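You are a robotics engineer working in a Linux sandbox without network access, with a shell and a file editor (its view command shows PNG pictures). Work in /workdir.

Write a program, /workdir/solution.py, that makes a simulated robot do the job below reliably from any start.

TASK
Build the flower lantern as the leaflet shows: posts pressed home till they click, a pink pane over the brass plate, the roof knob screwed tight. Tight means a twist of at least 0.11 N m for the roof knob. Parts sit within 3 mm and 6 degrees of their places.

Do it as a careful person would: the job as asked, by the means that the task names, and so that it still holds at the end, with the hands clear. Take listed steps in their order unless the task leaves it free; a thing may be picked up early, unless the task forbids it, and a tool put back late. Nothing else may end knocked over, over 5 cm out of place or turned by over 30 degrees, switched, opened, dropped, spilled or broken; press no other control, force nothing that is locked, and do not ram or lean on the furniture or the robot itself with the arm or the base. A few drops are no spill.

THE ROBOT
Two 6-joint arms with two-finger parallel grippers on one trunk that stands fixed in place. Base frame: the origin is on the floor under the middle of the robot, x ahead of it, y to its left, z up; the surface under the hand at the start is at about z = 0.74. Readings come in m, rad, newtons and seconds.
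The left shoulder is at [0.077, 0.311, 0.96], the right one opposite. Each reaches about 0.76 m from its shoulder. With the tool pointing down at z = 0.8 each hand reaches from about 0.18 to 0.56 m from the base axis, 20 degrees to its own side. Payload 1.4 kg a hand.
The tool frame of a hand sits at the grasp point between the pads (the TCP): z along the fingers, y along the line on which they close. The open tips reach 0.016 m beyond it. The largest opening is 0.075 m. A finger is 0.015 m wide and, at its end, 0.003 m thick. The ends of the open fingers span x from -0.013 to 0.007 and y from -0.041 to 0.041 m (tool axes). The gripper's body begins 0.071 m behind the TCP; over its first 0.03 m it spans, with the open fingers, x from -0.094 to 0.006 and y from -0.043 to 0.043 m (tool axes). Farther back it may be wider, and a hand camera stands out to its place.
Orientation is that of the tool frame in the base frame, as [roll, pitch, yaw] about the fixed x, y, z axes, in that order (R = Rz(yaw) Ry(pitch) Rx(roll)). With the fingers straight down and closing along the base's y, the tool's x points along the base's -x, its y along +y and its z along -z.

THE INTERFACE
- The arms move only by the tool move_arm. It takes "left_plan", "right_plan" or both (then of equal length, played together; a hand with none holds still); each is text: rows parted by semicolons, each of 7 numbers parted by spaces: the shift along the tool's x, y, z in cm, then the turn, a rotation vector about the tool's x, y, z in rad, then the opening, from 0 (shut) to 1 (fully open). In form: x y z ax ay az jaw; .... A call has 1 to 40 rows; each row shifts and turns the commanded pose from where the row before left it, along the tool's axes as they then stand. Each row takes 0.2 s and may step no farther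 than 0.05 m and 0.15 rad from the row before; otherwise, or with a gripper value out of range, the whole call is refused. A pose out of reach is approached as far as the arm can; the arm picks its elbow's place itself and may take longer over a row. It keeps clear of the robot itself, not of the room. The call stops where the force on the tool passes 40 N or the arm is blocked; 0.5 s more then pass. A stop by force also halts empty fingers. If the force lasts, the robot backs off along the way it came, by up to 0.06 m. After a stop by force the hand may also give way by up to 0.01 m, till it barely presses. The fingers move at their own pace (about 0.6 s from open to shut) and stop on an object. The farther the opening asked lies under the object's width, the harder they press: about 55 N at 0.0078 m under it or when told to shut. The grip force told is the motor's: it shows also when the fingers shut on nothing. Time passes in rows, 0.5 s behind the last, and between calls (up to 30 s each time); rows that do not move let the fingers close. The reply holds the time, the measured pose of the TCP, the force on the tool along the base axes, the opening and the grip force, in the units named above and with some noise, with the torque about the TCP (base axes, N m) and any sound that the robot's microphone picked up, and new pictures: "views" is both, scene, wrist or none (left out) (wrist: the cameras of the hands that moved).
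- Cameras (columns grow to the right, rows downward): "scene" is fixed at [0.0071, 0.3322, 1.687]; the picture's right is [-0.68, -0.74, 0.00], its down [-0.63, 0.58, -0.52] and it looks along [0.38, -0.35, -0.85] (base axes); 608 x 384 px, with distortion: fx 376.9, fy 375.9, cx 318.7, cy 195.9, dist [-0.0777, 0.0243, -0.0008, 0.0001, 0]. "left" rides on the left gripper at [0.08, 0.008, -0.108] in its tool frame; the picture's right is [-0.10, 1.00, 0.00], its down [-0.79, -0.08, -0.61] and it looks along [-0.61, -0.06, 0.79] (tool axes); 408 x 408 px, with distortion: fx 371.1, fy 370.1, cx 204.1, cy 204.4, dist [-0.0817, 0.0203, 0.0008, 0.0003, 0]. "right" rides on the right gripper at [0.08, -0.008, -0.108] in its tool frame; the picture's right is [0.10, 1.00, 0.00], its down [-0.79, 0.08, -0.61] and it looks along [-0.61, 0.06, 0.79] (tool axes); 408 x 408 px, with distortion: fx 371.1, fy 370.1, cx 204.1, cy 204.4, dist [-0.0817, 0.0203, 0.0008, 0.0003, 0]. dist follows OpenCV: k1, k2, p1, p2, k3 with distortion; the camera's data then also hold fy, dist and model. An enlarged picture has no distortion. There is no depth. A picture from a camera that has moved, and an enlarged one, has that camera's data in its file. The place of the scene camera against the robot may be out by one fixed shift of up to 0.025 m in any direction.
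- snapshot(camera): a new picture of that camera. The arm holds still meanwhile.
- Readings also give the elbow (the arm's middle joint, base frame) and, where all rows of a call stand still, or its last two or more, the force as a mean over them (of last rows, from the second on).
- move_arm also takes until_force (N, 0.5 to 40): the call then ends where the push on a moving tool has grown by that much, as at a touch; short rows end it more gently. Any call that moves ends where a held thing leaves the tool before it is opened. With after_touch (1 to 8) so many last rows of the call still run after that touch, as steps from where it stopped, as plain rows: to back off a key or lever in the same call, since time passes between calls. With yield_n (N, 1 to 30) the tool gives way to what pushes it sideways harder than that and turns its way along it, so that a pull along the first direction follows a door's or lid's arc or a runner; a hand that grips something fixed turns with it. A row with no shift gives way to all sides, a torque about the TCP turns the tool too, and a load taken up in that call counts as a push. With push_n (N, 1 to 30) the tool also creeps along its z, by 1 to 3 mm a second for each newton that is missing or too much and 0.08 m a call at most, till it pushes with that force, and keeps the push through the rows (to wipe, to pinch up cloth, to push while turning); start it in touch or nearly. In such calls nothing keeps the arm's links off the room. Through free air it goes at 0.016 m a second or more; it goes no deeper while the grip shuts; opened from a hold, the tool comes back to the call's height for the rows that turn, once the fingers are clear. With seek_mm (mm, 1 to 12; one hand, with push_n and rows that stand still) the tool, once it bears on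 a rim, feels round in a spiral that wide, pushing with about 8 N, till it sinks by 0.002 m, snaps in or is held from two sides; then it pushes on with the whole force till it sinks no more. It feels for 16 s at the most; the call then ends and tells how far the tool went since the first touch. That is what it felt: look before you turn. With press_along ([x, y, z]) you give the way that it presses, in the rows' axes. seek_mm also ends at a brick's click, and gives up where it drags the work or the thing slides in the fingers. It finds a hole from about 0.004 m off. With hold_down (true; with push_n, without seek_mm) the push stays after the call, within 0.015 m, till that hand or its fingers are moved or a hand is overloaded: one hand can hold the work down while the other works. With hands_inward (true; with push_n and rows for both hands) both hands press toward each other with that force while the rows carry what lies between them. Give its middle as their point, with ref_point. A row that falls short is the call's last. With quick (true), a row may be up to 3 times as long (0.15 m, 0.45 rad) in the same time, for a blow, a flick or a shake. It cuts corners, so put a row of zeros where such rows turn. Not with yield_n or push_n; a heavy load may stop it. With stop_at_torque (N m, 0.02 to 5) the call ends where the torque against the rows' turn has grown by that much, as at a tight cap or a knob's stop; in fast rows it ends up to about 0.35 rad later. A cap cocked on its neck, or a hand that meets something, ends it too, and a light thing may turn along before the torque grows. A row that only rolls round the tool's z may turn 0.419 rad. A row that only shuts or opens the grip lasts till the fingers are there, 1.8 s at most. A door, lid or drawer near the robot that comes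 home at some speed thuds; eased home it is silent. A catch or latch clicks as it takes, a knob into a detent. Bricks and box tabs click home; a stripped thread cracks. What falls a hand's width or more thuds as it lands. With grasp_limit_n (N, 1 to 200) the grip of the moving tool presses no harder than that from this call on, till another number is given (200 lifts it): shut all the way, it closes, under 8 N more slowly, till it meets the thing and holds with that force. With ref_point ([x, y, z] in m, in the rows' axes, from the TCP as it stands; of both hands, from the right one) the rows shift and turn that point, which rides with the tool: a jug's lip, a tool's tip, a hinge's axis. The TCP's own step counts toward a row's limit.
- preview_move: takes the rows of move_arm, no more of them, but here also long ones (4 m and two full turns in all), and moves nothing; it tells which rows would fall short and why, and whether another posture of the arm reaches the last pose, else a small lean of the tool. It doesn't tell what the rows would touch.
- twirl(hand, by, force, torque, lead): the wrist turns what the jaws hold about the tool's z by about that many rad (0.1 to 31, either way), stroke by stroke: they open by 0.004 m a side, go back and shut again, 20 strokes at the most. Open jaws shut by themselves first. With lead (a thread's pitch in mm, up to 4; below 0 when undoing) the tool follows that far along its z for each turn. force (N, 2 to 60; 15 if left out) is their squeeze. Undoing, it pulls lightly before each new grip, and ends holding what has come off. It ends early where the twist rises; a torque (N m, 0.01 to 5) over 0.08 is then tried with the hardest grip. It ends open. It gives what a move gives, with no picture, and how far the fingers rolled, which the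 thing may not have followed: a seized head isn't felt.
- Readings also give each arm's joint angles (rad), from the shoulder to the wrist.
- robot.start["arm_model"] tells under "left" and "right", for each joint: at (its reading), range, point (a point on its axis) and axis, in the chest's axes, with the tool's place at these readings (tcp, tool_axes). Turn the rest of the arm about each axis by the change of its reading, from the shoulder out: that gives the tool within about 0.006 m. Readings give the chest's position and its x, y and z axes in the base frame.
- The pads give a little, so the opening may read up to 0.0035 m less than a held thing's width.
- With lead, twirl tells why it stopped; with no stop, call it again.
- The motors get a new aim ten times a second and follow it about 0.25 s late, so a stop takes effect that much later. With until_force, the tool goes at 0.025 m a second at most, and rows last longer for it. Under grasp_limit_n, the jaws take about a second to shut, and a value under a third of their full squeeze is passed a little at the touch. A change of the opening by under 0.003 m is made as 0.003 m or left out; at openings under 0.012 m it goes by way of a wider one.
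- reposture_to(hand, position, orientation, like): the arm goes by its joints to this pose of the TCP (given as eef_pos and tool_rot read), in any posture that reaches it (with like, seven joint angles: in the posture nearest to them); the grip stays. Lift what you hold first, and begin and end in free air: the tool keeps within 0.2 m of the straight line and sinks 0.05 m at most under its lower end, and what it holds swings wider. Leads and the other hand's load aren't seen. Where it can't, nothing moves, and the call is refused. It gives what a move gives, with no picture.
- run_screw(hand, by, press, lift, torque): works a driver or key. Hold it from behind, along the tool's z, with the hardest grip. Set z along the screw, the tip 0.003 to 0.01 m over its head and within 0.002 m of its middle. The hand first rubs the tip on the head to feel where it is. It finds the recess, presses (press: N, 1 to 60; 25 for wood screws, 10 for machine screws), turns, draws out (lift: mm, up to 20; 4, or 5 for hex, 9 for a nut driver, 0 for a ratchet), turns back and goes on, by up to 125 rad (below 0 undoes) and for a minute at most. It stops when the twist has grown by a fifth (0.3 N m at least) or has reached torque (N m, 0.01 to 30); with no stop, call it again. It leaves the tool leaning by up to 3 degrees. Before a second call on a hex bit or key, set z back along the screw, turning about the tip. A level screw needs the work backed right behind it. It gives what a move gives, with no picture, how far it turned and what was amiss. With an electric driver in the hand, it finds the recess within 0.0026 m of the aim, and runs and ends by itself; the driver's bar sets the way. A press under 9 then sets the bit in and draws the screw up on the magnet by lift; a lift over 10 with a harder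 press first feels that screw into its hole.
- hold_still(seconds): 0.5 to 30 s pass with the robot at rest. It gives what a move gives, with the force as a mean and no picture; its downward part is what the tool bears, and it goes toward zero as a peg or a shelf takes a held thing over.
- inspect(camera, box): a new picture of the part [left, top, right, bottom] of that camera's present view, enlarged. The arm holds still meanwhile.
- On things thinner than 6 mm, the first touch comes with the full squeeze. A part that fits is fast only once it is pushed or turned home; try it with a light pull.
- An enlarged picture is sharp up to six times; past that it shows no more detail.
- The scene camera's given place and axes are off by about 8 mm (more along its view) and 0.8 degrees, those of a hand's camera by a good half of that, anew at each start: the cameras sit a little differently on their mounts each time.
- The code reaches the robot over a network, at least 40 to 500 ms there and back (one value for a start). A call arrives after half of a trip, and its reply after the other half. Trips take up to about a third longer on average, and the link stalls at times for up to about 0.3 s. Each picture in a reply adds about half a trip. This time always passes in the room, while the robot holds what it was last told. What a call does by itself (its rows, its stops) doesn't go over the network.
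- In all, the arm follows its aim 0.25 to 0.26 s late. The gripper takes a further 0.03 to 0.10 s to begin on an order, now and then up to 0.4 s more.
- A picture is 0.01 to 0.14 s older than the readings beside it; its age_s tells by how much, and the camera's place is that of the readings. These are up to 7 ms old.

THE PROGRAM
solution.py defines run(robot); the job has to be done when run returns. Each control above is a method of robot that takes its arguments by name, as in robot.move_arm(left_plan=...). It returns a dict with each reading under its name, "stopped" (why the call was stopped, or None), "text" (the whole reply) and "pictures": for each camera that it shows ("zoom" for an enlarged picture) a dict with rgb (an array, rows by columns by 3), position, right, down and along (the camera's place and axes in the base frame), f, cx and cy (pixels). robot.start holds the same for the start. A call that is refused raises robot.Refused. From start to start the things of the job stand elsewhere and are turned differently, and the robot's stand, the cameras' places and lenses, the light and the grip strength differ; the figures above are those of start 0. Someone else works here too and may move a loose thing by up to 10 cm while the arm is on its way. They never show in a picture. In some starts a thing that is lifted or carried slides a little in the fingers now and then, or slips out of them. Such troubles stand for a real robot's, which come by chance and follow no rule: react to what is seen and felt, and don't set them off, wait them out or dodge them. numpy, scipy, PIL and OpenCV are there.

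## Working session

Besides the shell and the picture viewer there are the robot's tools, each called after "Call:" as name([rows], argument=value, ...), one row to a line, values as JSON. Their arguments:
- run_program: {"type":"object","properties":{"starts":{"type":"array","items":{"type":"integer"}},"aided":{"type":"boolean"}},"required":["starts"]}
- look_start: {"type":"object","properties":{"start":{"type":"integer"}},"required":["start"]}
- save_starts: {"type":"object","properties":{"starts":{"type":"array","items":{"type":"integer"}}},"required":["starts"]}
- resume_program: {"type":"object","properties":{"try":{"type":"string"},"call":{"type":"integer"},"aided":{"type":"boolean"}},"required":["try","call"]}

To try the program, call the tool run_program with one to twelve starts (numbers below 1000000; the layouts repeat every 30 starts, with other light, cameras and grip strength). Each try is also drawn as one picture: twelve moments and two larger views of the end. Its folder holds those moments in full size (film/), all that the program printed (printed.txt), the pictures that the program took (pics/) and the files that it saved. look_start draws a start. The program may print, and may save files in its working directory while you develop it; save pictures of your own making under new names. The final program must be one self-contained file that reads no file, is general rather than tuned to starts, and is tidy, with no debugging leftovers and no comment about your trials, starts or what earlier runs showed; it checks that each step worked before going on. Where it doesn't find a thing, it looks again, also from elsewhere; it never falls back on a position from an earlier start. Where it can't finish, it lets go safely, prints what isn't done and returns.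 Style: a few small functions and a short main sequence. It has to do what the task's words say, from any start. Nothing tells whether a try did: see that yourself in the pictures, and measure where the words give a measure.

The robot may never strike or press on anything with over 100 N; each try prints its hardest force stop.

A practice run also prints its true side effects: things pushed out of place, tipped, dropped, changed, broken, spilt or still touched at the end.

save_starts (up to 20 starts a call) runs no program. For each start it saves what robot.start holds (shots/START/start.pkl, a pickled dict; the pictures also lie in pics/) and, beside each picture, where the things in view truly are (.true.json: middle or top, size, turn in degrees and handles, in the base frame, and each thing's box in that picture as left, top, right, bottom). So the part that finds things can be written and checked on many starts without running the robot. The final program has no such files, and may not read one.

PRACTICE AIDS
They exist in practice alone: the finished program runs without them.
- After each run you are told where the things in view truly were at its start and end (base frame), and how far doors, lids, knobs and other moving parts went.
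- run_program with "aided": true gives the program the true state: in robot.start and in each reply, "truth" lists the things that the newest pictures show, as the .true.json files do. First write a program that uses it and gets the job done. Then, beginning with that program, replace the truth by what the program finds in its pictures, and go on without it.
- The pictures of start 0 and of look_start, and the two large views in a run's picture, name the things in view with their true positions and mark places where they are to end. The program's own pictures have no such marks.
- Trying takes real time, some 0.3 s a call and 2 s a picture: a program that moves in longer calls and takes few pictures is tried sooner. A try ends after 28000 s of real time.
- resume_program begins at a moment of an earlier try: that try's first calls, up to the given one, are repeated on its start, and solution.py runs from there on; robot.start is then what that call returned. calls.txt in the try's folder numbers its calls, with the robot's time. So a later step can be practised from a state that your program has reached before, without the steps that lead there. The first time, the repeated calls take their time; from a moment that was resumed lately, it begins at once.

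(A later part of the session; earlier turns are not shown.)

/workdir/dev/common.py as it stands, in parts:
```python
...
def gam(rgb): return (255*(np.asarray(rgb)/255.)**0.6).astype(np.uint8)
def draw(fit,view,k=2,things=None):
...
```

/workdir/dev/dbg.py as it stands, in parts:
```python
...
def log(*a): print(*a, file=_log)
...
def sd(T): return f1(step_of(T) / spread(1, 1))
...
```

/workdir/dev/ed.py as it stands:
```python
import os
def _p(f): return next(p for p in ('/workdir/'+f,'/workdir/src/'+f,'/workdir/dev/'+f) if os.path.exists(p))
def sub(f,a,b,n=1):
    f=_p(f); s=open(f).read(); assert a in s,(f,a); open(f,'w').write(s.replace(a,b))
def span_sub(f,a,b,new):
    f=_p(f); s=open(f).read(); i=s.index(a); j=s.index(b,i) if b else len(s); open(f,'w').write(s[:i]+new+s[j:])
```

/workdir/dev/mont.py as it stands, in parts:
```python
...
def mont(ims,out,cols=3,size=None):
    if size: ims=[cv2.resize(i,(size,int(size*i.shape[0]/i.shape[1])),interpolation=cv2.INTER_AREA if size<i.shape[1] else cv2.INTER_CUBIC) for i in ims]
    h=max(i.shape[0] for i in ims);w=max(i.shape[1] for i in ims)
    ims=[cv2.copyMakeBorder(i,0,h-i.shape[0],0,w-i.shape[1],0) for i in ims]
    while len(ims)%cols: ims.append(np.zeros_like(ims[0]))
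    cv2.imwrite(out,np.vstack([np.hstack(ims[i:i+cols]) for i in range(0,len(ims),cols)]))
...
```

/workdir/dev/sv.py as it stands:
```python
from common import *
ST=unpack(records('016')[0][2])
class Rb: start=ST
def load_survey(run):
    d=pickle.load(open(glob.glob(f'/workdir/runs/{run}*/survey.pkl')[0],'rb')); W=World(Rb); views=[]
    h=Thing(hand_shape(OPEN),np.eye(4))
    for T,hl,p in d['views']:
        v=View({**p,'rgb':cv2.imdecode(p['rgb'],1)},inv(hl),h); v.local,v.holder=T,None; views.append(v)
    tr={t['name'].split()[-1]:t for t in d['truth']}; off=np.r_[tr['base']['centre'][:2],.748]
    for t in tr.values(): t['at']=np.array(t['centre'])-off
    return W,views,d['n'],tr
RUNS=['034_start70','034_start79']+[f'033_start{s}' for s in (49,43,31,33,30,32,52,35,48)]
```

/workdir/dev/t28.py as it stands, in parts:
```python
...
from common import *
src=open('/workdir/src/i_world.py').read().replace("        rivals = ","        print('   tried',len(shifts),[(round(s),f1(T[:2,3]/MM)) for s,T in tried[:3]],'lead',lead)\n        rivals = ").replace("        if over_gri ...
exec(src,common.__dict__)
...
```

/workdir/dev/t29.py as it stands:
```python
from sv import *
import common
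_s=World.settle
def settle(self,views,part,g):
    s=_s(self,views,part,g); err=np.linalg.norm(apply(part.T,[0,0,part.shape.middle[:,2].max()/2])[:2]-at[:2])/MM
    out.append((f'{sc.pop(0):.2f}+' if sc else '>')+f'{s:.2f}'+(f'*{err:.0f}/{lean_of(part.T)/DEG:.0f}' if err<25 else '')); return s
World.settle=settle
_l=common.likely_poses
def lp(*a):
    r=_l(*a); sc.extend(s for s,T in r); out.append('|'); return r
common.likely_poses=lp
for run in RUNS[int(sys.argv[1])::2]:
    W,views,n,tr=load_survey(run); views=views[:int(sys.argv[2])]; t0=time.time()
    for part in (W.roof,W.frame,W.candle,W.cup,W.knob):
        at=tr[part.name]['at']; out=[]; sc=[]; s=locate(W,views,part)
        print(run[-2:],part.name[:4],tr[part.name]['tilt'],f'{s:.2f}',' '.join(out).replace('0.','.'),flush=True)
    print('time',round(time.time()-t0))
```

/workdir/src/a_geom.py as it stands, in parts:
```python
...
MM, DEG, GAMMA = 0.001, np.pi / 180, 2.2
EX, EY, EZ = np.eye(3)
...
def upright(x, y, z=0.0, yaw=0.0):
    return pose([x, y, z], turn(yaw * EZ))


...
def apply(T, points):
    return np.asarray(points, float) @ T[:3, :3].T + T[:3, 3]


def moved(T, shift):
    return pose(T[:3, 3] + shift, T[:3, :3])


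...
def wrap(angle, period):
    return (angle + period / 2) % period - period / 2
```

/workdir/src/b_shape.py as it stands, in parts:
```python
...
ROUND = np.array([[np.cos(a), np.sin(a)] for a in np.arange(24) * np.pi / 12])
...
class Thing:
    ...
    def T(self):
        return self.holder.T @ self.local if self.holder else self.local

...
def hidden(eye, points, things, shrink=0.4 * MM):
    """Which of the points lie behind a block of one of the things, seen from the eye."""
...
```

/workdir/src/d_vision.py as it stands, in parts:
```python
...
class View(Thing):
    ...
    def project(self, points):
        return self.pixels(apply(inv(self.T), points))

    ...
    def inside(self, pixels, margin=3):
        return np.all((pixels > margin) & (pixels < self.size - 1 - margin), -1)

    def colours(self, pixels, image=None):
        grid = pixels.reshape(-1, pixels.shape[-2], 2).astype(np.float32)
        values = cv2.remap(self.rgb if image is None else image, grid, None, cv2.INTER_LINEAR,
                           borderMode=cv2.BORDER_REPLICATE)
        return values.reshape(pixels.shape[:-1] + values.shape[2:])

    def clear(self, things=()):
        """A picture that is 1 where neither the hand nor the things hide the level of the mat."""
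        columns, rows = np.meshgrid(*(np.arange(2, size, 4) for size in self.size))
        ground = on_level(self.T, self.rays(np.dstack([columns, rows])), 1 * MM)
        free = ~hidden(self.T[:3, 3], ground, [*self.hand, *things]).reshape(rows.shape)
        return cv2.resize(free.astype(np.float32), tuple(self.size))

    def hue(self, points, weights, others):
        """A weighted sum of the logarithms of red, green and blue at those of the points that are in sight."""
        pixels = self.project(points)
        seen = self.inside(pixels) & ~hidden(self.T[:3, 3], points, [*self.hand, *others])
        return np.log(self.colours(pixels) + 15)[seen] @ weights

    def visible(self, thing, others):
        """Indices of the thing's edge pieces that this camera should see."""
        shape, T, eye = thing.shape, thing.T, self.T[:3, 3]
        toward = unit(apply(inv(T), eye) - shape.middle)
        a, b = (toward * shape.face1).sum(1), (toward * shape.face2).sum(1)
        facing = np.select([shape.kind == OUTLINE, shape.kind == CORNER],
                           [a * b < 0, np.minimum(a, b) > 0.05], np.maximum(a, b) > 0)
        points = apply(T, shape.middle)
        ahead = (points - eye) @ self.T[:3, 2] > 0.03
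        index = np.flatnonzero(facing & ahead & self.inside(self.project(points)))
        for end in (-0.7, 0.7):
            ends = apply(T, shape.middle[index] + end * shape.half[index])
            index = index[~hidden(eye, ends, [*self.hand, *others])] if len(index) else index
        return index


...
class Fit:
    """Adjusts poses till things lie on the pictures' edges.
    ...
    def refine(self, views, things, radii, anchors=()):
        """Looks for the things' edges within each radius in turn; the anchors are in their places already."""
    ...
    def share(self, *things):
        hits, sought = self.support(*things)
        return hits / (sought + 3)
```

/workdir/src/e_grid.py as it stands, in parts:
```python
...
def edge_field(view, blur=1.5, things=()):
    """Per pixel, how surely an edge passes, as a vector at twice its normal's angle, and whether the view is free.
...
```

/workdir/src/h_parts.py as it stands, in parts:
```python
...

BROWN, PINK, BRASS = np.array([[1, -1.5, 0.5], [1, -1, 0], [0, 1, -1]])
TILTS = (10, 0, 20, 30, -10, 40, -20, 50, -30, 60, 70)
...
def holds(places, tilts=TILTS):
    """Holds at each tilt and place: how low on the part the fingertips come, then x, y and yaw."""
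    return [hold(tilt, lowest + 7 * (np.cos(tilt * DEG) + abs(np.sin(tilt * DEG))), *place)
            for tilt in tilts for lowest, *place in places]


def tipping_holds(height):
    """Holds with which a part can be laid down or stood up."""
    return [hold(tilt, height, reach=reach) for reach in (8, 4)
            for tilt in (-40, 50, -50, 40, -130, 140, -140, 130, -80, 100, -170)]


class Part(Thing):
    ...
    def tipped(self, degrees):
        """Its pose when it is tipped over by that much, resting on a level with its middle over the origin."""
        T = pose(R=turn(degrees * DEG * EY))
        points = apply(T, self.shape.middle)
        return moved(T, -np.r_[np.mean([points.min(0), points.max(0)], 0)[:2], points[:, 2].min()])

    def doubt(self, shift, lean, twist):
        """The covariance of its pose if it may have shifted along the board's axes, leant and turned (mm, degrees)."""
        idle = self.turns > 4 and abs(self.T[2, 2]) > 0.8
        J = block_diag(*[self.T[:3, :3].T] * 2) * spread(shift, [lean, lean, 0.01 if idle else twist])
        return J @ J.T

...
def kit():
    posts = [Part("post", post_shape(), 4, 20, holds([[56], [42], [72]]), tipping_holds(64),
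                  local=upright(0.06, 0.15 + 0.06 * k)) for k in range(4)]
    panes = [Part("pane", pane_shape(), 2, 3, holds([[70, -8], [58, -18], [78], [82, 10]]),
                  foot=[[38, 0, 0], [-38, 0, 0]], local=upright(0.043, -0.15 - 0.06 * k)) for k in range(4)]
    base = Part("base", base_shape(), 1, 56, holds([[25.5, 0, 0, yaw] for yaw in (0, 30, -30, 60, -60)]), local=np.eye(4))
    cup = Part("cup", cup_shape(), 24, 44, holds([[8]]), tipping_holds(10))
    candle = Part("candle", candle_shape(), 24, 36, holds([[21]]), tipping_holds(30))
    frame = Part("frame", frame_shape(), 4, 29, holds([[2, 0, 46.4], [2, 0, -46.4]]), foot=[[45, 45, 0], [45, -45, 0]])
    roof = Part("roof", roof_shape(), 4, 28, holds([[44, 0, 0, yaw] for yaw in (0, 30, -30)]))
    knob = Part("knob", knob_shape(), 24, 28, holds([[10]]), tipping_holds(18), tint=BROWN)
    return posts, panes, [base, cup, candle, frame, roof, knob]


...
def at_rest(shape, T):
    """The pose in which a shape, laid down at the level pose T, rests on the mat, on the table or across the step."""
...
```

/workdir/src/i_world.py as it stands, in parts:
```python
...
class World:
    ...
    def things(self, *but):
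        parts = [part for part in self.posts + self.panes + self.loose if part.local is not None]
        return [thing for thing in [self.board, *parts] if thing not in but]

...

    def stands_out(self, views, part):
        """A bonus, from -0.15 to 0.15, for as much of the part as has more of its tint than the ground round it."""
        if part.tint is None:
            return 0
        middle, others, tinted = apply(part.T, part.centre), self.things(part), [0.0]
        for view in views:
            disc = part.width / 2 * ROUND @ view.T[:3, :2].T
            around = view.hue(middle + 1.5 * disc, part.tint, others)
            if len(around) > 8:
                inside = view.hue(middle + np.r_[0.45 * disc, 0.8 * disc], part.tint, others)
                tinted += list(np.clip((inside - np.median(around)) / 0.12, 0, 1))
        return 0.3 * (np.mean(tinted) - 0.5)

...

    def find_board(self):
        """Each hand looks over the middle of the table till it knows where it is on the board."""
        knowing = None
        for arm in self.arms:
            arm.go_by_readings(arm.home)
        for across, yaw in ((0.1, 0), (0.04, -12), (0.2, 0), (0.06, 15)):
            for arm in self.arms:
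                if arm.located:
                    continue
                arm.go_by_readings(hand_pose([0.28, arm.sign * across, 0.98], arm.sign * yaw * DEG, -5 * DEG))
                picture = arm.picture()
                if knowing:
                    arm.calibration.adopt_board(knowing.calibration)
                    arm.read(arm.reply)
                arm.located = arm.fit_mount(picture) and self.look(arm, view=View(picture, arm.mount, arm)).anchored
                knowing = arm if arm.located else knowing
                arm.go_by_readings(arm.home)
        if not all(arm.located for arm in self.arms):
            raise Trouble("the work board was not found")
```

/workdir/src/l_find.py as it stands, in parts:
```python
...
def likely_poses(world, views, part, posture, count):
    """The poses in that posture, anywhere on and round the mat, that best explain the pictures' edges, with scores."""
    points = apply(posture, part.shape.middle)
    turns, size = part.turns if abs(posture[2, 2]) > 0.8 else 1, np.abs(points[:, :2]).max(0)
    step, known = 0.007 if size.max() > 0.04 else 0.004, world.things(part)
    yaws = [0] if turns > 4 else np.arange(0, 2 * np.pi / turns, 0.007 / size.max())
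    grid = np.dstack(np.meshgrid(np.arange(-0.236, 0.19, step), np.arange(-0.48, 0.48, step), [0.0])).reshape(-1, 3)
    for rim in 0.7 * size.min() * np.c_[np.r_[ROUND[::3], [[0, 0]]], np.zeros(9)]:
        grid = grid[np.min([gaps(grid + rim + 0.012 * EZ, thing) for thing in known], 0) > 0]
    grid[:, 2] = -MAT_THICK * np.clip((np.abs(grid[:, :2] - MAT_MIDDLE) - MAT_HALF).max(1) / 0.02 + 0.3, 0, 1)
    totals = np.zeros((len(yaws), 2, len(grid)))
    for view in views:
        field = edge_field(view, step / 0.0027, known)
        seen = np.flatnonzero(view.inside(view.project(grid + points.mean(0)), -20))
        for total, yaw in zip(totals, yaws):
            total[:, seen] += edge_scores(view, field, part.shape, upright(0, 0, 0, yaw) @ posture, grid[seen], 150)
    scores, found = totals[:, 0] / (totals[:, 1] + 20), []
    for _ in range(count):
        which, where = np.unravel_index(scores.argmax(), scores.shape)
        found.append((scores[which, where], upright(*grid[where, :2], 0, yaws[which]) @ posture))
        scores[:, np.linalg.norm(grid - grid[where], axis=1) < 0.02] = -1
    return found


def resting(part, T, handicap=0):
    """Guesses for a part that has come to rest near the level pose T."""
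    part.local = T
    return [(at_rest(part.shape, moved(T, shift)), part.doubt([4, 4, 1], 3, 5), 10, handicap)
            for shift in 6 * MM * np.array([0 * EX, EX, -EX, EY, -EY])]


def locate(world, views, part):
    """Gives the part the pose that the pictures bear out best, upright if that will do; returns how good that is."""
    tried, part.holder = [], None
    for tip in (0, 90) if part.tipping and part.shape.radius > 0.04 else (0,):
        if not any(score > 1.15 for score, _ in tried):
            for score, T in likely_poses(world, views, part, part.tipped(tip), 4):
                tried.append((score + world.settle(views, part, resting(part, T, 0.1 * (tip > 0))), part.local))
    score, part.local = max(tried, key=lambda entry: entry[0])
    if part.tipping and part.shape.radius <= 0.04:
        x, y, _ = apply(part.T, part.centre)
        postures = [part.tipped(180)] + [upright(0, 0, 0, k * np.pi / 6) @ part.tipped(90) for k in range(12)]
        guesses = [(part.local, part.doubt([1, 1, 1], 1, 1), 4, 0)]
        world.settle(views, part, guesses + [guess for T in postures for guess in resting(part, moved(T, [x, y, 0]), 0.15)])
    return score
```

View /workdir/v/a.png

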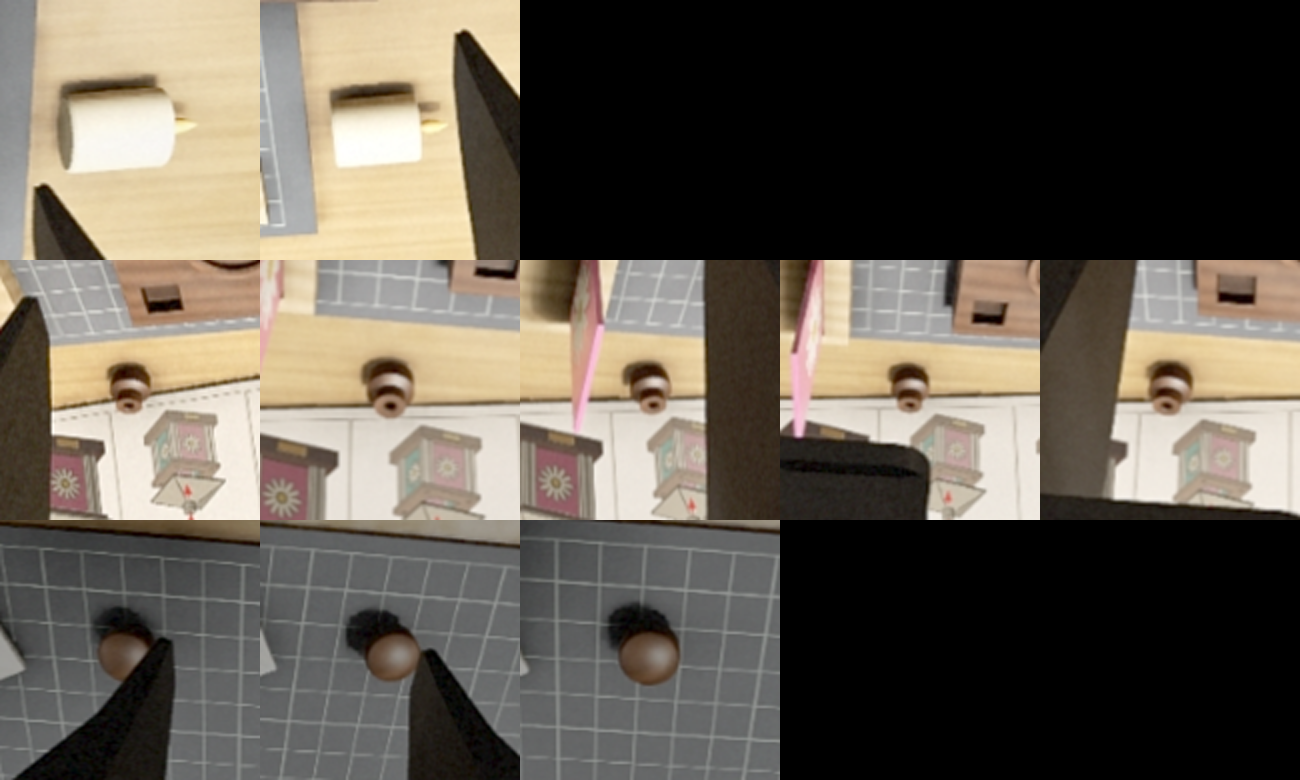

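```bash
cd /workdir/dev; python3 - <<'EOF'
from ed import *
span_sub('d_vision.py','    def hue(self','    def visible(self','''    def tinted(self, weights):
        """Per pixel, from 0 to 1, how much more of a tint it has than its surroundings."""
        tint = np.log(cv2.blur(self.rgb, (3, 3)) + 15) @ weights
        level = np.clip(128 + 100 * (tint - np.median(tint)), 0, 255).astype(np.uint8)
        return np.clip((level - cv2.medianBlur(level, 151).astype(np.float32)) / 12, 0, 1)

    def at(self, image, points, others):
        """The image's values at those of the points that are in sight."""
        pixels = self.project(points)
        seen = self.inside(pixels) & ~hidden(self.T[:3, 3], points, [*self.hand, *others])
        return self.colours(pixels, image)[seen]

''')
span_sub('i_world.py','    def stands_out(','    def find_board(','''    def stands_out(self, tints, part):
        """A bonus, from -0.15 to 0.15, for as much of the part as shows its tint in the views."""
        middle, disc = apply(part.T, part.centre), part.width / 2 * np.r_[0.45 * ROUND, 0.8 * ROUND]
        values = [view.at(tint, middle + disc @ view.T[:3, :2].T, self.things(part)) for view, tint in tints.items()]
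        return 0.3 * (np.concatenate([[0.5], *values]).mean() - 0.5)

    def settle(self, views, part, guesses):
        """Fits the part from each guess (pose, doubt, search radius, handicap); keeps the best and returns its score."""
        tried, tints = [], {view: view.tinted(part.tint) for view in views if part.tint is not None}
        for part.local, doubt, radius, handicap in guesses:
            fit = Fit({part: doubt}, self.things()).refine(views, [part], np.geomspace(radius, 2.5, 3))
            tried.append((fit.share(part) + self.stands_out(tints, part) - handicap, part.local))
        score, part.local = max(tried, key=lambda entry: entry[0])
        return score

''')
sub('h_parts.py','BROWN, PINK, BRASS = np.array([[1, -1.5, 0.5], [1, -1, 0], [0, 1, -1]])','''# Tints, as weights of the logarithms of red, green and blue.
BROWN, WHITE, PINK, BRASS = np.array([[1, -1.5, 0.5], [0, 0, 0.4], [1, -1, 0], [0, 1, -1]])''')
sub('h_parts.py','holds([[21]]), tipping_holds(30))','holds([[21]]), tipping_holds(30), tint=WHITE)')
sub('l_find.py','''    totals = np.zeros((len(yaws), 2, len(grid)))
    for view in views:
        field = edge_field(view, step / 0.0027, known)
        seen = np.flatnonzero(view.inside(view.project(grid + points.mean(0)), -20))
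''','''    totals, tints = np.zeros((len(yaws), 2, len(grid))), np.zeros((2, len(grid)))
    for view in views:
        field, middles = edge_field(view, step / 0.0027, known), view.project(grid + points.mean(0))
        seen = np.flatnonzero(view.inside(middles, -20))
        if part.tint is not None:
            columns, rows = np.clip(middles.astype(int), 0, view.size - 1).T
            tint = cv2.GaussianBlur(view.tinted(part.tint) * view.clear([world.room, *known]), (0, 0), 8)
            tints += np.dstack([tint, field[..., 2]])[rows, columns].T * view.inside(middles)
''')
sub('l_find.py','scores, found = totals[:, 0] / (totals[:, 1] + 20), []','scores, found = totals[:, 0] / (totals[:, 1] + 20) + 0.5 * tints[0] / (tints[1] + 1), []')
EOF
sed -i 's/for part in (W.roof,W.frame,W.candle,W.cup,W.knob):/for part in (W.roof,W.frame,W.cup,W.candle,W.knob):\n        if part.tint is None: part.local=at_rest(part.shape,upright(*tr[part.name]["at"][:2],0,tr[part.name]["yaw"]*DEG)); continue/' t29.py
export OMP_NUM_THREADS=1; (timeout 560 python3 t29.py 0 18 > /tmp/a.txt 2>&1 & timeout 560 python3 t29.py 1 18 > /tmp/b.txt 2>&1; wait); cat /tmp/a.txt /tmp/b.txt
```

```text
70 cand 0 1.75 | .89+.87*0/0 .62+.30 .51+.27 .44+.33
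70 knob 180 1.30 | .64+.66*5/0 .33+.36 .31+.49 .30+.29 >.68*5/0
time 15
49 cand 90 1.29 | .63+.32 .53+.53 .52+.45 .50+.28 | .95+.34 .77+.28 .77+.32 .72+.33
49 knob 0 1.53 | .76+.77*0/1 .34+.41 .31+.20 .31+.26 >.76*0/1
time 87
31 cand 0 1.90 | .95+.95*0/0 .53+.27 .52+.30 .52+.30
31 knob 0 1.75 | .78+.97*0/1 .50+.33 .42+.40 .37+.29 >.92*0/1
time 18
30 cand 0 1.87 | .92+.95*0/0 .64+.19 .53+.33 .52+.33
30 knob 0 1.84 | .88+.96*0/0 .41+.38*15/1 .29+.49 .27+.39 >.96*0/0
time 21
52 cand 0 1.73 | .82+.91*0/0 .60+.24 .56+.28 .49+.31
52 knob 0 1.72 | .84+.88*1/0 .39+.55 .35+.32*13/1 .31+.41 >.88*1/1
time 21
48 cand 0 1.69 | .76+.93*0/0 .58+.34 .54+.22 .50+.38
48 knob 0 1.47 | .71+.76*0/0 .32+.49 .31+.27 .30+.52 >.80*0/0
time 19
79 cand 90 1.25 | .61+.31 .60+.64 .57+.35 .51+.61
79 knob 0 1.68 | .80+.87*0/0 .36+.24 .36+.46 .30+.33 >.87*0/0
time 13
43 cand 0 1.69 | .82+.87*0/0 .56+.21 .50+.26 .49+.30
43 knob 0 1.77 | .84+.93*0/1 .35+.44 .34+.54 .31+.32 >.97*0/1
time 17
33 cand 17 1.45 | .72+.36 .59+.36 .53+.91*0/17 .52+.36
33 knob 0 1.31 | .73+.58*9/1 .39+.48*11/1 .34+.45 .31+.47 >.57*8/1
time 17
32 cand 0 1.88 | .93+.95*0/0 .52+.27 .50+.36 .49+.27
32 knob 0 1.59 | .70+.89*1/1 .32+.35 .28+.57 .27+.45*13/1 >.89*1/1
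time 17
35 cand 0 1.76 | .84+.92*0/0 .52+.31 .49+.31 .48+.31
35 knob 0 1.62 | .73+.89*1/1 .40+.43*17/1 .34+.45*14/0 .31+.30 >.89*1/1
time 18
```

```bash
cd /workdir/dev; cat > t31.py <<'EOF'
from sv import *
ims=[]
for run,name,w in (('034_start79','candle',WHITE),('033_start33','candle',WHITE),('033_start33','knob',BROWN),('034_start70','knob',BROWN)):
    W,views,n,tr=load_survey(run); at=tr[name]['at']; row=[]
    for v in views[:18]:
        p=v.project(at[None])[0]
        if v.inside(p,15) and not hidden(v.T[:3,3],at[None],v.hand)[0]:
            im=gam(v.rgb)[...,::-1].copy(); cv2.circle(im,tuple(p.astype(int)),2,(0,255,0),-1)
            row+=[im,np.repeat((255*v.tinted(w)).astype(np.uint8)[...,None],3,2)]
    ims+=row[:4]
mont(ims,'/workdir/v/a.png',4,330)
EOF
python3 t31.py
```

```text
(no output)
```

View /workdir/v/a.png

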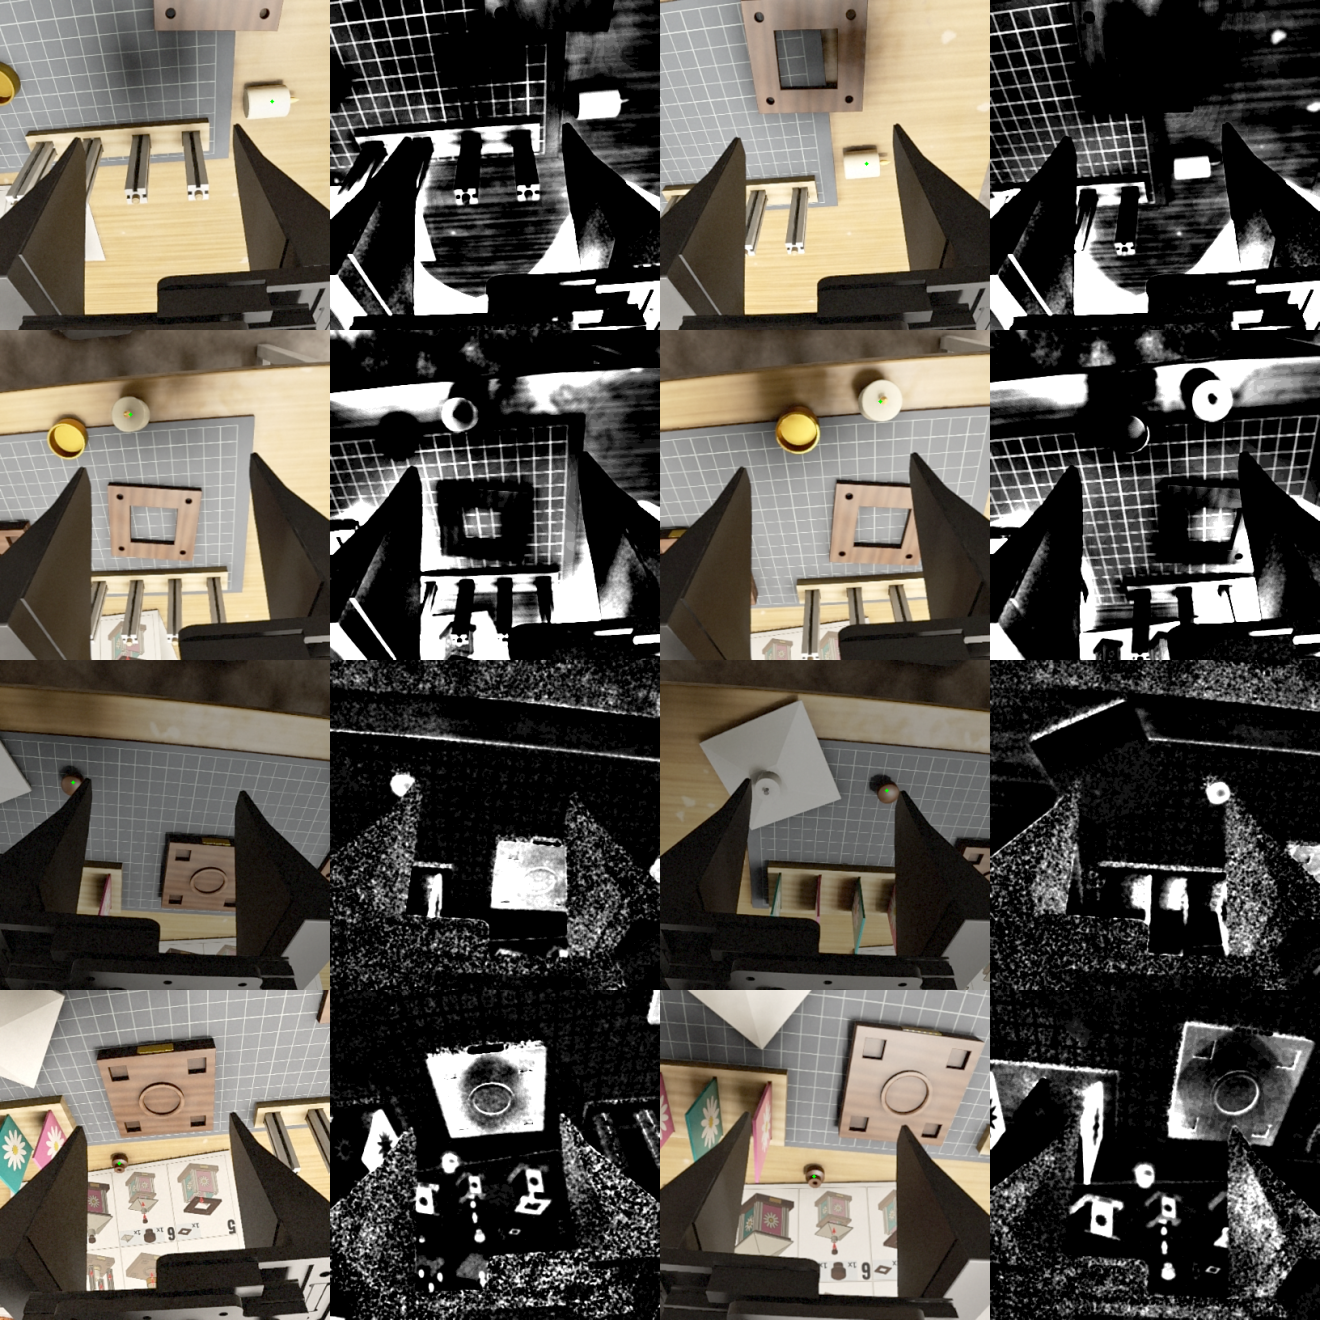

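```bash
cd /workdir/dev; python3 - <<'EOF'
from ed import *
sub('h_parts.py','BROWN, WHITE, PINK, BRASS = np.array([[1, -1.5, 0.5], [0, 0, 0.4], [1, -1, 0], [0, 1, -1]])','BROWN, PINK, BRASS = np.array([[1, -1.5, 0.5], [1, -1, 0], [0, 1, -1]])')
sub('h_parts.py',', tint=WHITE)',')')
sub('l_find.py','view.clear([world.room, *known])','field[..., 2]')
EOF
cat > t32.py <<'EOF'
from sv import *
def known(W,tr,but):
    for p in W.loose[1:]:
        if p.name!=but and tr[p.name]['tilt']<45: p.local=at_rest(p.shape,upright(*tr[p.name]['at'][:2],0,tr[p.name]['yaw']*DEG))
ims=[]
def show(W,views,part,n=3):
    fit=Fit({part:part.doubt(.01,.01,.01)},W.things()).refine(views,[part],(2.5,)); row=[]
    for v in views:
        p=v.project(apply(part.T,part.centre)[None])[0]
        if v.inside(p,15) and any(e.view is v for e in fit.edges): row.append(cv2.getRectSubPix(draw(fit,v,3),(220,220),(float(p[0]*3),float(p[1]*3))))
    ims.extend((row+[np.zeros((220,220,3),np.uint8)]*n)[:n])
for run in ('034_start79','033_start49'):
    W,views,n,tr=load_survey(run); known(W,tr,'candle'); part=W.candle; views=views[:18]
    c=likely_poses(W,views,part,part.tipped(90),16)
    print([(round(s,2),int(math.dist(T[:2,3],tr['candle']['at'][:2])/MM)) for s,T in c])
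    s,T=min(c,key=lambda e: math.dist(e[1][:2,3],tr['candle']['at'][:2])); print(W.settle(views,part,resting(part,T)),sd(part.T)); show(W,views,part)
for run in ('033_start33','034_start70'):
    W,views,n,tr=load_survey(run); known(W,tr,'knob'); part=W.knob; views=views[:18]; at=tr['knob']['at']
    for tip in (0,180):
        part.local=at_rest(part.shape,upright(*at[:2])@part.tipped(tip)); a=part.T
        print(run,tip,W.settle(views,part,[(a,part.doubt([4,4,1],3,5),5,0)]),(part.T-a)[:3,3]/MM); show(W,views,part)
mont(ims,'/workdir/v/a.png',6)
EOF
python3 t32.py
```

```text
[(np.float64(0.47), 346), (np.float64(0.46), 523), (np.float64(0.44), 286), (np.float64(0.43), 330), (np.float64(0.43), 367), (np.float64(0.42), 14), (np.float64(0.4), 614), (np.float64(0.4), 713), (np.float64(0.39), 547), (np.float64(0.39), 501), (np.float64(0.39), 316), (np.float64(0.38), 670), (np.float64(0.38), 644), (np.float64(0.38), 274), (np.float64(0.37), 440), (np.float64(0.36), 697)]
0.688 19.0,438.3,10.6,64.4,76.0,-72.9
[(np.float64(0.42), 240), (np.float64(0.4), 14), (np.float64(0.4), 393), (np.float64(0.39), 364), (np.float64(0.39), 763), (np.float64(0.39), 431), (np.float64(0.38), 339), (np.float64(0.37), 555), (np.float64(0.37), 416), (np.float64(0.37), 709), (np.float64(0.37), 793), (np.float64(0.36), 310), (np.float64(0.36), 573), (np.float64(0.36), 532), (np.float64(0.36), 289), (np.float64(0.35), 324)]
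0.7217391304347827 19.4,437.9,10.5,71.4,62.3,-65.3
033_start33 0 0.6610914519779822 [-0.2   0.31 -0.21]
033_start33 180 0.4967382746334652 [-1.04 -1.19  0.14]
034_start70 0 0.6229814106522266 [2.87 0.31 0.37]
034_start70 180 0.7644388280159571 [-0.2   0.24  0.15]
```

View /workdir/v/a.png

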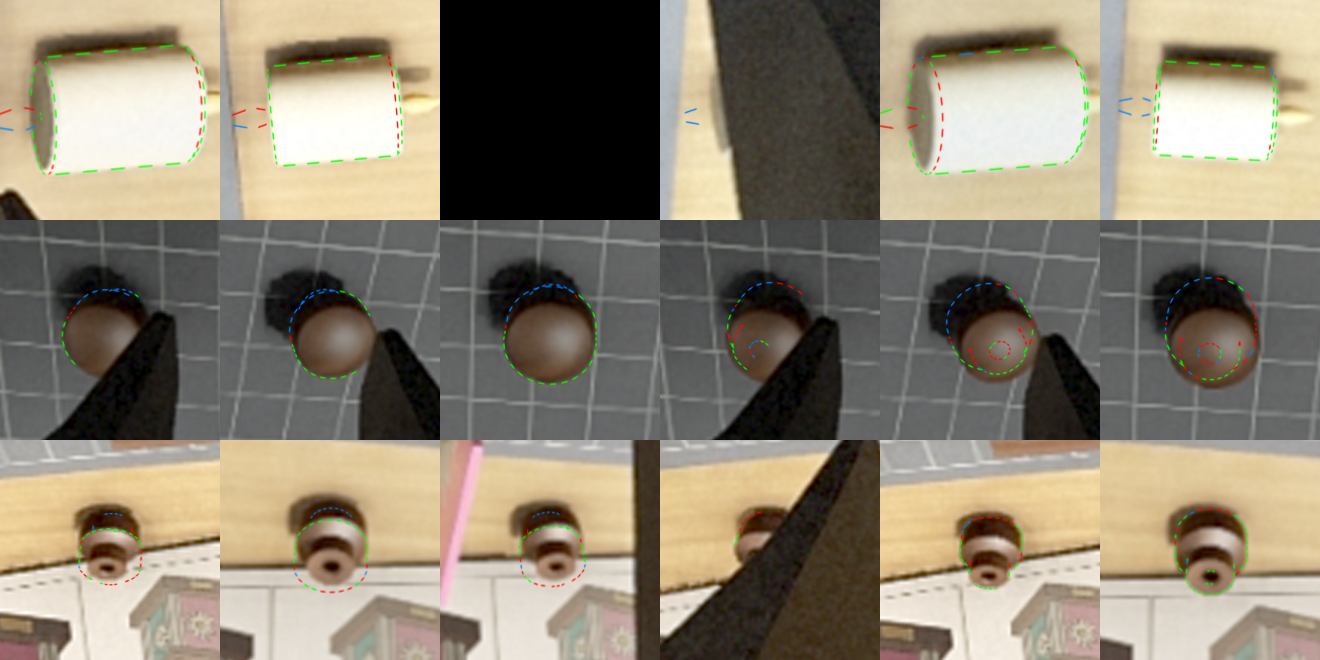

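```bash
cd /workdir/dev; python3 - <<'EOF'
from ed import *
sub('h_parts.py','BROWN, PINK, BRASS = np.array([[1, -1.5, 0.5], [1, -1, 0], [0, 1, -1]])','BROWN, WHITE, PINK, BRASS = np.array([[1, -1.5, 0.5], [0, 0, 0.4], [1, -1, 0], [0, 1, -1]])')
sub('h_parts.py','holds([[21]]), tipping_holds(30))','holds([[21]]), tipping_holds(30), tint=WHITE)')
sub('d_vision.py','''        level = np.clip(128 + 100 * (tint - np.median(tint)), 0, 255).astype(np.uint8)
        return np.clip((level - cv2.medianBlur(level, 151).astype(np.float32)) / 12, 0, 1)''','''        level = np.clip(100 * (tint - np.percentile(tint, 70)), 0, 255).astype(np.uint8)
        return np.clip((level - 3.0 - cv2.medianBlur(level, 151)) / 9, 0, 1).astype(np.float32)''')
sub('l_find.py','''    return [(at_rest(part.shape, moved(T, shift)), part.doubt([4, 4, 1], 3, 5), 10, handicap)
            for shift in 6 * MM * np.array([0 * EX, EX, -EX, EY, -EY])]''','''    return [(at_rest(part.shape, moved(T, shift * MM)), part.doubt([4, 4, 1], 3, 5), radius, handicap)
            for shift, radius in [(0 * EX, 4), (0 * EX, 10), *((5 * way, 7) for way in (EX, -EX, EY, -EY))]]''')
sub('l_find.py','''        scores[:, np.linalg.norm(grid - grid[where], axis=1) < 0.02] = -1''','''        alike = np.abs(wrap(yaws - yaws[which], 2 * np.pi)) < 100 * DEG
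        scores[np.ix_(alike, np.linalg.norm(grid - grid[where], axis=1) < 0.02)] = -1''')
sub('l_find.py','yaws = [0] if turns > 4 else','yaws = np.zeros(1) if turns > 4 else')
sub('l_find.py','''        if not any(score > 1.15 for score, _ in tried):
            for score, T in likely_poses(world, views, part, part.tipped(tip), 4):''','''        if not any(score > 1.35 for score, _ in tried):
            for score, T in likely_poses(world, views, part, part.tipped(tip), 8 if tip else 4):''')
sub('l_find.py','moved(T, [x, y, 0]), 0.15)','moved(T, [x, y, 0]), 0.05)')
EOF
export OMP_NUM_THREADS=1; (timeout 560 python3 t29.py 0 18 > /tmp/a.txt 2>&1 & timeout 560 python3 t29.py 1 18 > /tmp/b.txt 2>&1; wait); cat /tmp/a.txt /tmp/b.txt
```

```text
70 cand 0 1.63 | .81+.83*0/0 .54+.53 .51+.62 .45+.56
70 knob 180 1.20 | .61+.60*4/1 .26+.26 .24+.45*14/0 .23+.26 >.70*0/180
time 16
49 cand 90 1.31 | .55+.50 .52+.51 .47+.41 .41+.47 | .62+.66*16/91 .60+.37 .58+.73*0/90 .55+.46 .54+.39 .54+.27 .53+.28 .53+.31
49 knob 0 1.38 | .64+.73*0/1 .39+.48 .31+.45 .29+.39 >.72*0/1
time 94
31 cand 0 1.74 | .85+.88*0/0 .54+.51 .52+.51 .43+.56
31 knob 0 1.56 | .69+.87*0/0 .34+.25 .31+.44 .30+.24 >.87*0/0
time 19
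30 cand 0 1.79 | .88+.92*0/0 .46+.48 .39+.22 .38+.23
30 knob 0 1.71 | .77+.93*0/0 .32+.33*14/1 .24+.22 .23+.31 >.93*0/0
time 22
52 cand 0 1.64 | .76+.88*0/0 .57+.59 .38+.22 .37+.22
52 knob 0 1.62 | .76+.86*1/0 .31+.28*14/0 .27+.27 .27+.23 >.86*1/1
time 23
48 cand 0 1.62 | .72+.90*0/0 .49+.46 .45+.56 .44+.43
48 knob 0 1.33 | .61+.73*0/0 .27+.25 .23+.37*12/1 .21+.47 >.78*0/0
time 19
79 cand 90 1.44 | .57+.56 .56+.49 .48+.58 .46+.58 | .63+.81*0/90 .62+.70*16/90 .58+.28 .58+.31 .56+.33 .56+.22 .55+.40 .53+.23
79 knob 0 1.66 | .73+.93*0/1 .30+.64 .27+.62 .26+.14 >.83*0/1
time 70
43 cand 0 1.59 | .77+.82*0/0 .41+.47 .37+.20 .36+.39
43 knob 0 1.65 | .76+.89*0/1 .28+.37 .27+.40 .26+.24 >.92*0/1
time 18
33 cand 17 1.27 | .52+.46 .50+.77*0/16 .49+.62 .44+.56 | .63+.34 .60+.32 .59+.38 .58+.46 .58+.44 .57+.32 .57+.35 .57+.44
33 knob 0 1.17 | .63+.54*9/1 .33+.41*13/0 .26+.56 .21+.36 >.57*9/89
time 92
32 cand 0 1.85 | .91+.94*0/0 .46+.52 .45+.56 .45+.55
32 knob 0 1.50 | .64+.86*1/1 .20+.38*13/1 .20+.39 .20+.28 >.86*1/1
time 20
35 cand 0 1.69 | .79+.90*0/0 .59+.58 .54+.46 .50+.50
35 knob 0 1.50 | .64+.86*0/0 .34+.37*17/1 .26+.40*20/0 .23+.27 >.86*0/0
time 21
```

```bash
cd /workdir/runs; for r in 020 021 022 023 024 025 026 032; do echo $r $(grep -h 'settled' ${r}_start23/log.txt | awk '{printf "%s:%s ",substr($2,1,4),$3}'); done; echo; grep -h 'watch' 02[3-9]_start23/log.txt 03[0-2]_start23/log.txt | grep -o 'base [0-9]*/[0-9]*' | awk '{split($2,a,"/"); printf "%.2f(%d) ", a[1]/(a[2]+3),a[2]}' | tr ' ' '\n' | sort -n | head -40 | tr '\n' ' '; echo; grep -h -B3 -A6 FIND 0*/log.txt | cut -c1-200 | head -50
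```

```text
020
021
022
023
024
025
026
032 knob:0.72 knob:0.53 fram:0.85 fram:0.82 roof:0.83 roof:0.77 knob:0.69

0.00(0) 0.00(0) 0.00(0) 0.00(0) 0.00(0) 0.00(0) 0.00(0) 0.00(0) 0.00(0) 0.00(0) 0.00(0) 0.00(0) 0.00(0) 0.00(0) 0.00(0) 0.00(0) 0.00(0) 0.00(0) 0.00(0) 0.00(0) 0.00(0) 0.00(11) 0.00(13) 0.00(13) 0.00(56) 0.08(69) 0.10(70) 0.13(100) 0.14(102) 0.18(107) 0.18(108) 0.21(106) 0.21(95) 0.23(108) 0.26(67) 0.30(95) 0.31(95) 0.31(99) 0.34(97) 0.35(65) 
== candle c 59 t 91.2
  chose left  tilt 30.0 -4.3,-1.2,38.4 headings -9.0,-45.2
  n0061 pick l board 117/141  2.9,-0.1,-2.7,0.1,0.1,-0.1 | candle 19/61 -0.3,1.3,-0.1,-0.7,1.1,-0.0
  FIND candle
  truth {'name': 'battery candle', 'centre': [0.42, 0.215, 0.778], 'size': [0.036, 0.036, 0.061], 'yaw': -26.0, 'tilt': 0, 'foot_top_z': [0.748, 0.809]}
  chose left  tilt 30.0 -4.3,-1.2,38.4 headings -11.0,-45.2
  n0065 pick l board 182/185  -0.1,0.9,-0.4,-0.1,0.0,-0.2 | candle 46/57 0.2,-0.3,0.2,0.3,-0.9,-0.0
  n0070 pick l board 136/139  -0.4,-0.7,-0.1,0.1,0.0,0.1 | candle 27/43 -0.3,-0.1,0.2,-0.1,0.2,0.0
  picked 0.0347 -0.4,-0.1,0.7,-0.0,-0.3,0.2
  n0073 watch l board 120/127  0.4,1.2,0.0,-0.1,0.1,0.2 | base 124/141 -0.3,-0.0,0.0,0.0,-0.0,-0.0 | candle 38/50 -1.2,-0.3,0.4,-0.6,2.2,-0.0
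--
  chose right  tilt 10.0 -1.6,0.0,73.0 headings 0.1,0.9
    c158 move_arm {} stops so far: 1, the hardest at 40 N
  n0158 pick r board 182/204  0.3,0.8,-0.1,-0.1,0.0,-0.1 | post 42/107 -1.6,0.4,-0.2,0.3,-1.0,0.6
  FIND post
    c160 move_arm {} stops so far: 1, the hardest at 40 N
  truth {'name': 'lantern post', 'centre': [0.427, -0.203, 0.821], 'size': [0.02, 0.02, 0.118], 'yaw': -86.0, 'tilt': 0, 'foot_top_z': [0.762, 0.88]}
  chose right  tilt 10.0 -0.0,-1.6,73.0 headings 4.0,0.9
    c162 move_arm {} stops so far: 1, the hardest at 40 N
  n0162 pick r board 215/221  0.3,1.1,-0.3,-0.2,0.0,-0.1 | post 59/101 0.6,-0.2,0.1,-0.7,-0.1,-1.8
    c164 move_arm {} stops so far: 1, the hardest at 40 N
--
== pane c 412 t 566.4
  chose right  tilt 10.0 -9.6,0.0,87.0 headings -0.0,-0.0
  n0413 pick r board 79/79  1.9,0.8,0.9,-0.2,0.4,0.0 | pane 30/67 0.7,-1.4,-0.0,-0.9,0.3,0.3
  FIND pane
  truth {'name': 'flower pane', 'centre': [0.536, -0.432, 0.797], 'size': [0.076, 0.003, 0.098], 'yaw': 0.0, 'tilt': 2, 'foot_top_z': [0.748, 0.846]}
  chose right  tilt 10.0 -9.6,0.0,87.0 headings -0.0,-0.0
  n0417 pick r board 86/86  0.5,0.2,0.1,-0.1,0.1,0.1 | pane 61/67 -0.1,1.2,0.1,1.5,0.0,-0.3
  n0424 pick r board 70/70  0.8,1.5,0.9,-0.3,0.2,-0.2 | pane 30/33 -0.5,0.7,0.0,-0.1,0.1,-0.0
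  picked 0.0024 1.5,-0.1,2.4,-0.4,0.3,0.1
  n0428 watch r board 303/309  -0.1,0.4,0.1,-0.1,-0.0,-0.0 | base 28/40 -0.7,-0.0,0.0,-0.0,-0.0,-0.4 | pane 48/53 -0.0,0.1,0.0,0.1,0.0,0.0
--
    c472 move_arm {} left hand out of reach, approached as far as the arm can: row 1 (row 1: the arm would meet the robot's body; short by 0.027 m and 0.017 rad)
    c473 move_arm {} left hand out of reach, approached as far as the arm can: row 1 (row 1: the arm would meet the robot's body; short by 0.025 m and 0.017 rad)
    c474 move_arm {} left hand out of reach, approached as far as the arm can: row 1 (row 1: the arm would meet the robot's body; short by 0.027 m and 0.017 rad)
  FIND frame
  truth {'name': 'top frame', 'centre': [0.327, 0.248, 0.753], 'size': [0.122, 0.122, 0.011], 'yaw': 6.0, 'tilt': 0, 'foot_top_z': [0.748, 0.759]}
  chose left  tilt 30.0 -4.5,46.4,19.4 headings 6.0,-0.2
    c478 move_arm {} left hand out of reach, approached as far as the arm can: row 8 (row 8: the arm would meet the robot's body; short by 0.008 m and 0.017 rad)
  n0478 pick l board 129/130  0.5,-1.0,0.1,0.2,0.1,0.2 | frame 152/174 -0.2,-0.0,0.1,0.0,0.1,0.3
    c480 move_arm {} left hand out of reach, approached as far as the arm can: row 1 (row 1: the arm would meet the robot's body; short by 0.009 m and 0.0 rad)
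    c481 move_arm {} left hand out of reach, approached as far as the arm can: row 1 (row 1: the arm would meet the robot's body; short by 0.027 m and 0.017 rad)
--
    c487 move_arm {} left hand out of reach, approached as far as the arm can: row 1 (row 1: the arm would meet the robot's body; short by 0.027 m and 0.017 rad)
    c488 move_arm {} left hand out of reach, approached as far as the arm can: row 1 (row 1: the arm would meet the robot's body; short by 0.026 m and 0.017 rad)
    c489 move_arm {} left hand out of reach, approached as far as the arm can: row 1 (row 1: the arm would meet the robot's body; short by 0.025 m and 0.017 rad)
  FIND frame
  truth {'name': 'top frame', 'centre': [0.327, 0.248, 0.753], 'size': [0.122, 0.122, 0.011], 'yaw': 6.0, 'tilt': 0, 'foot_top_z': [0.748, 0.759]}
  chose left  tilt 30.0 -4.5,46.4,19.4 headings 6.0,-0.2
```

```bash
cd /workdir/runs; for r in 023 024 025 032; do echo == $r; grep -h 'watch\|release' ${r}_start23/log.txt | grep -o '^  n[0-9]* [a-z]* [lr] board [0-9/]*\|base [0-9]*/[0-9]*' | paste - - | awk '{printf "%s:%s,%s ", substr($1,3), $5, $7}'; echo; done; grep -h '^==' 02[345]_start23/log.txt 032_start23/log.txt | tr '\n' ';'; grep -h 'pick ' 02[345]_start23/log.txt | grep -o '| [a-z]* [0-9]*/[0-9]*' | tr -d '|' | tr '\n' ' '
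```

```text
== 023
073:120/127,124/141 083:116/117,144/185 089:120/122,138/173 099:120/121,136/168 102:99/99,146/182 119:40/40,73/108 133:163/167,16/20 137:204/220,36/49 140:203/215,37/49 143:171/181,42/58 152:0/0,0/56 170:147/159,18/67 177:143/155,29/95 182:147/159,30/95 185:151/167,34/97 188:151/163,36/99 191:142/156,21/95 196:137/137,71/93 209:145/159,6/69 213:151/170,13/100 220:149/165,15/102 223:146/158,32/99 229:132/134,68/95 242:150/164,7/70 246:156/168,20/108 250:157/167,23/106 256:155/163,20/107 259:156/163,26/108 262:149/157,38/98 268:125/134,39/89 
== 024

== 025
134:160/164,13/18 139:196/211,38/50 145:193/212,37/48 148:149/153,21/27 156:194/207,38/48 159:132/136,25/32 162:194/205,35/40 176:260/268,71/77 188:156/159,113/146 193:149/150,138/192 196:137/138,100/144 203:163/166,126/172 217:253/258,39/53 228:131/132,16/28 231:140/142,23/55 234:134/139,31/58 237:120/121,14/32 240:111/112,25/38 254:312/327,129/164 266:56/57,94/123 269:54/54,134/183 275:56/56,133/179 278:44/44,94/127 282:49/51,98/141 297:274/286,105/147 310:371/375,51/74 316:465/483,98/133 322:470/483,95/133 326:356/361,60/82 330:318/323,56/90 333:271/276,49/89 337:222/226,48/79 342:232/236,58/92 353:352/365,28/48 356:419/434,63/96 360:327/335,34/59 364:274/280,35/67 368:222/226,30/72 371:185/190,24/65 375:210/218,28/77 388:304/318,26/37 392:327/333,51/75 396:273/276,30/40 400:204/208,34/51 403:118/119,36/59 407:30/32,29/51 411:97/100,37/64 428:303/309,28/40 433:365/378,51/80 439:363/376,43/77 443:274/280,28/39 447:222/227,26/36 451:155/158,27/30 455:119/120,22/28 460:174/179,24/31 
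== 032
471:117/117,0/0 477:131/131,6/9 490:143/151,9/10 494:159/168,9/9 498:159/168,9/9 502:146/151,5/5 508:154/158,3/3 519:139/146,0/0 523:144/149,0/0 526:146/153,0/0 529:142/147,0/0 534:216/240,0/0 545:162/162,4/4 549:155/155,5/5 553:156/156,5/5 556:147/147,6/6 
== cup c 59 t 91.2;== candle c 59 t 91.2;== base c 108 t 152.8;== post c 125 t 179.8;== cup c 125 t 179.8;== candle c 125 t 179.8;== base c 125 t 179.8;== post c 125 t 179.8;== post c 177 t 242.7;== post c 218 t 305.6;== post c 255 t 362.1;== pane c 298 t 426.1;== pane c 343 t 479.9;== pane c 376 t 520.9;== pane c 412 t 566.4;== frame c 461 t 626.0;== cup c 461 t 626.0;== candle c 461 t 626.0;== knob c 461 t 626.0;== base c 478 t 648.3;== post c 478 t 648.3;== post c 478 t 648.3;== post c 478 t 648.3;== post c 478 t 648.3;== pane c 478 t 648.3;== pane c 478 t 648.3;== pane c 478 t 648.3;== pane c 478 t 648.3;== frame c 478 t 648.3;== roof c 509 t 687.9; candle 19/61  candle 46/57  candle 27/43  base 113/149  base 79/108  post 88/92  post 32/41  post 42/107  post 59/101  post 41/63  post 63/101  post 38/58  post 64/101  post 42/74  post 86/90  post 28/36  post 103/107  post 34/34  post 92/95  post 32/53  post 102/107  post 33/34  post 91/95  post 44/62  post 104/107  post 31/34  post 91/97  post 37/55  post 100/106  post 31/34  pane 41/67  pane 32/33  pane 62/67  pane 29/33  pane 62/67  pane 32/33  pane 30/67  pane 61/67  pane 30/33  frame 149/165  frame 152/174  frame 158/174  frame 154/172  frame 148/172 
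```

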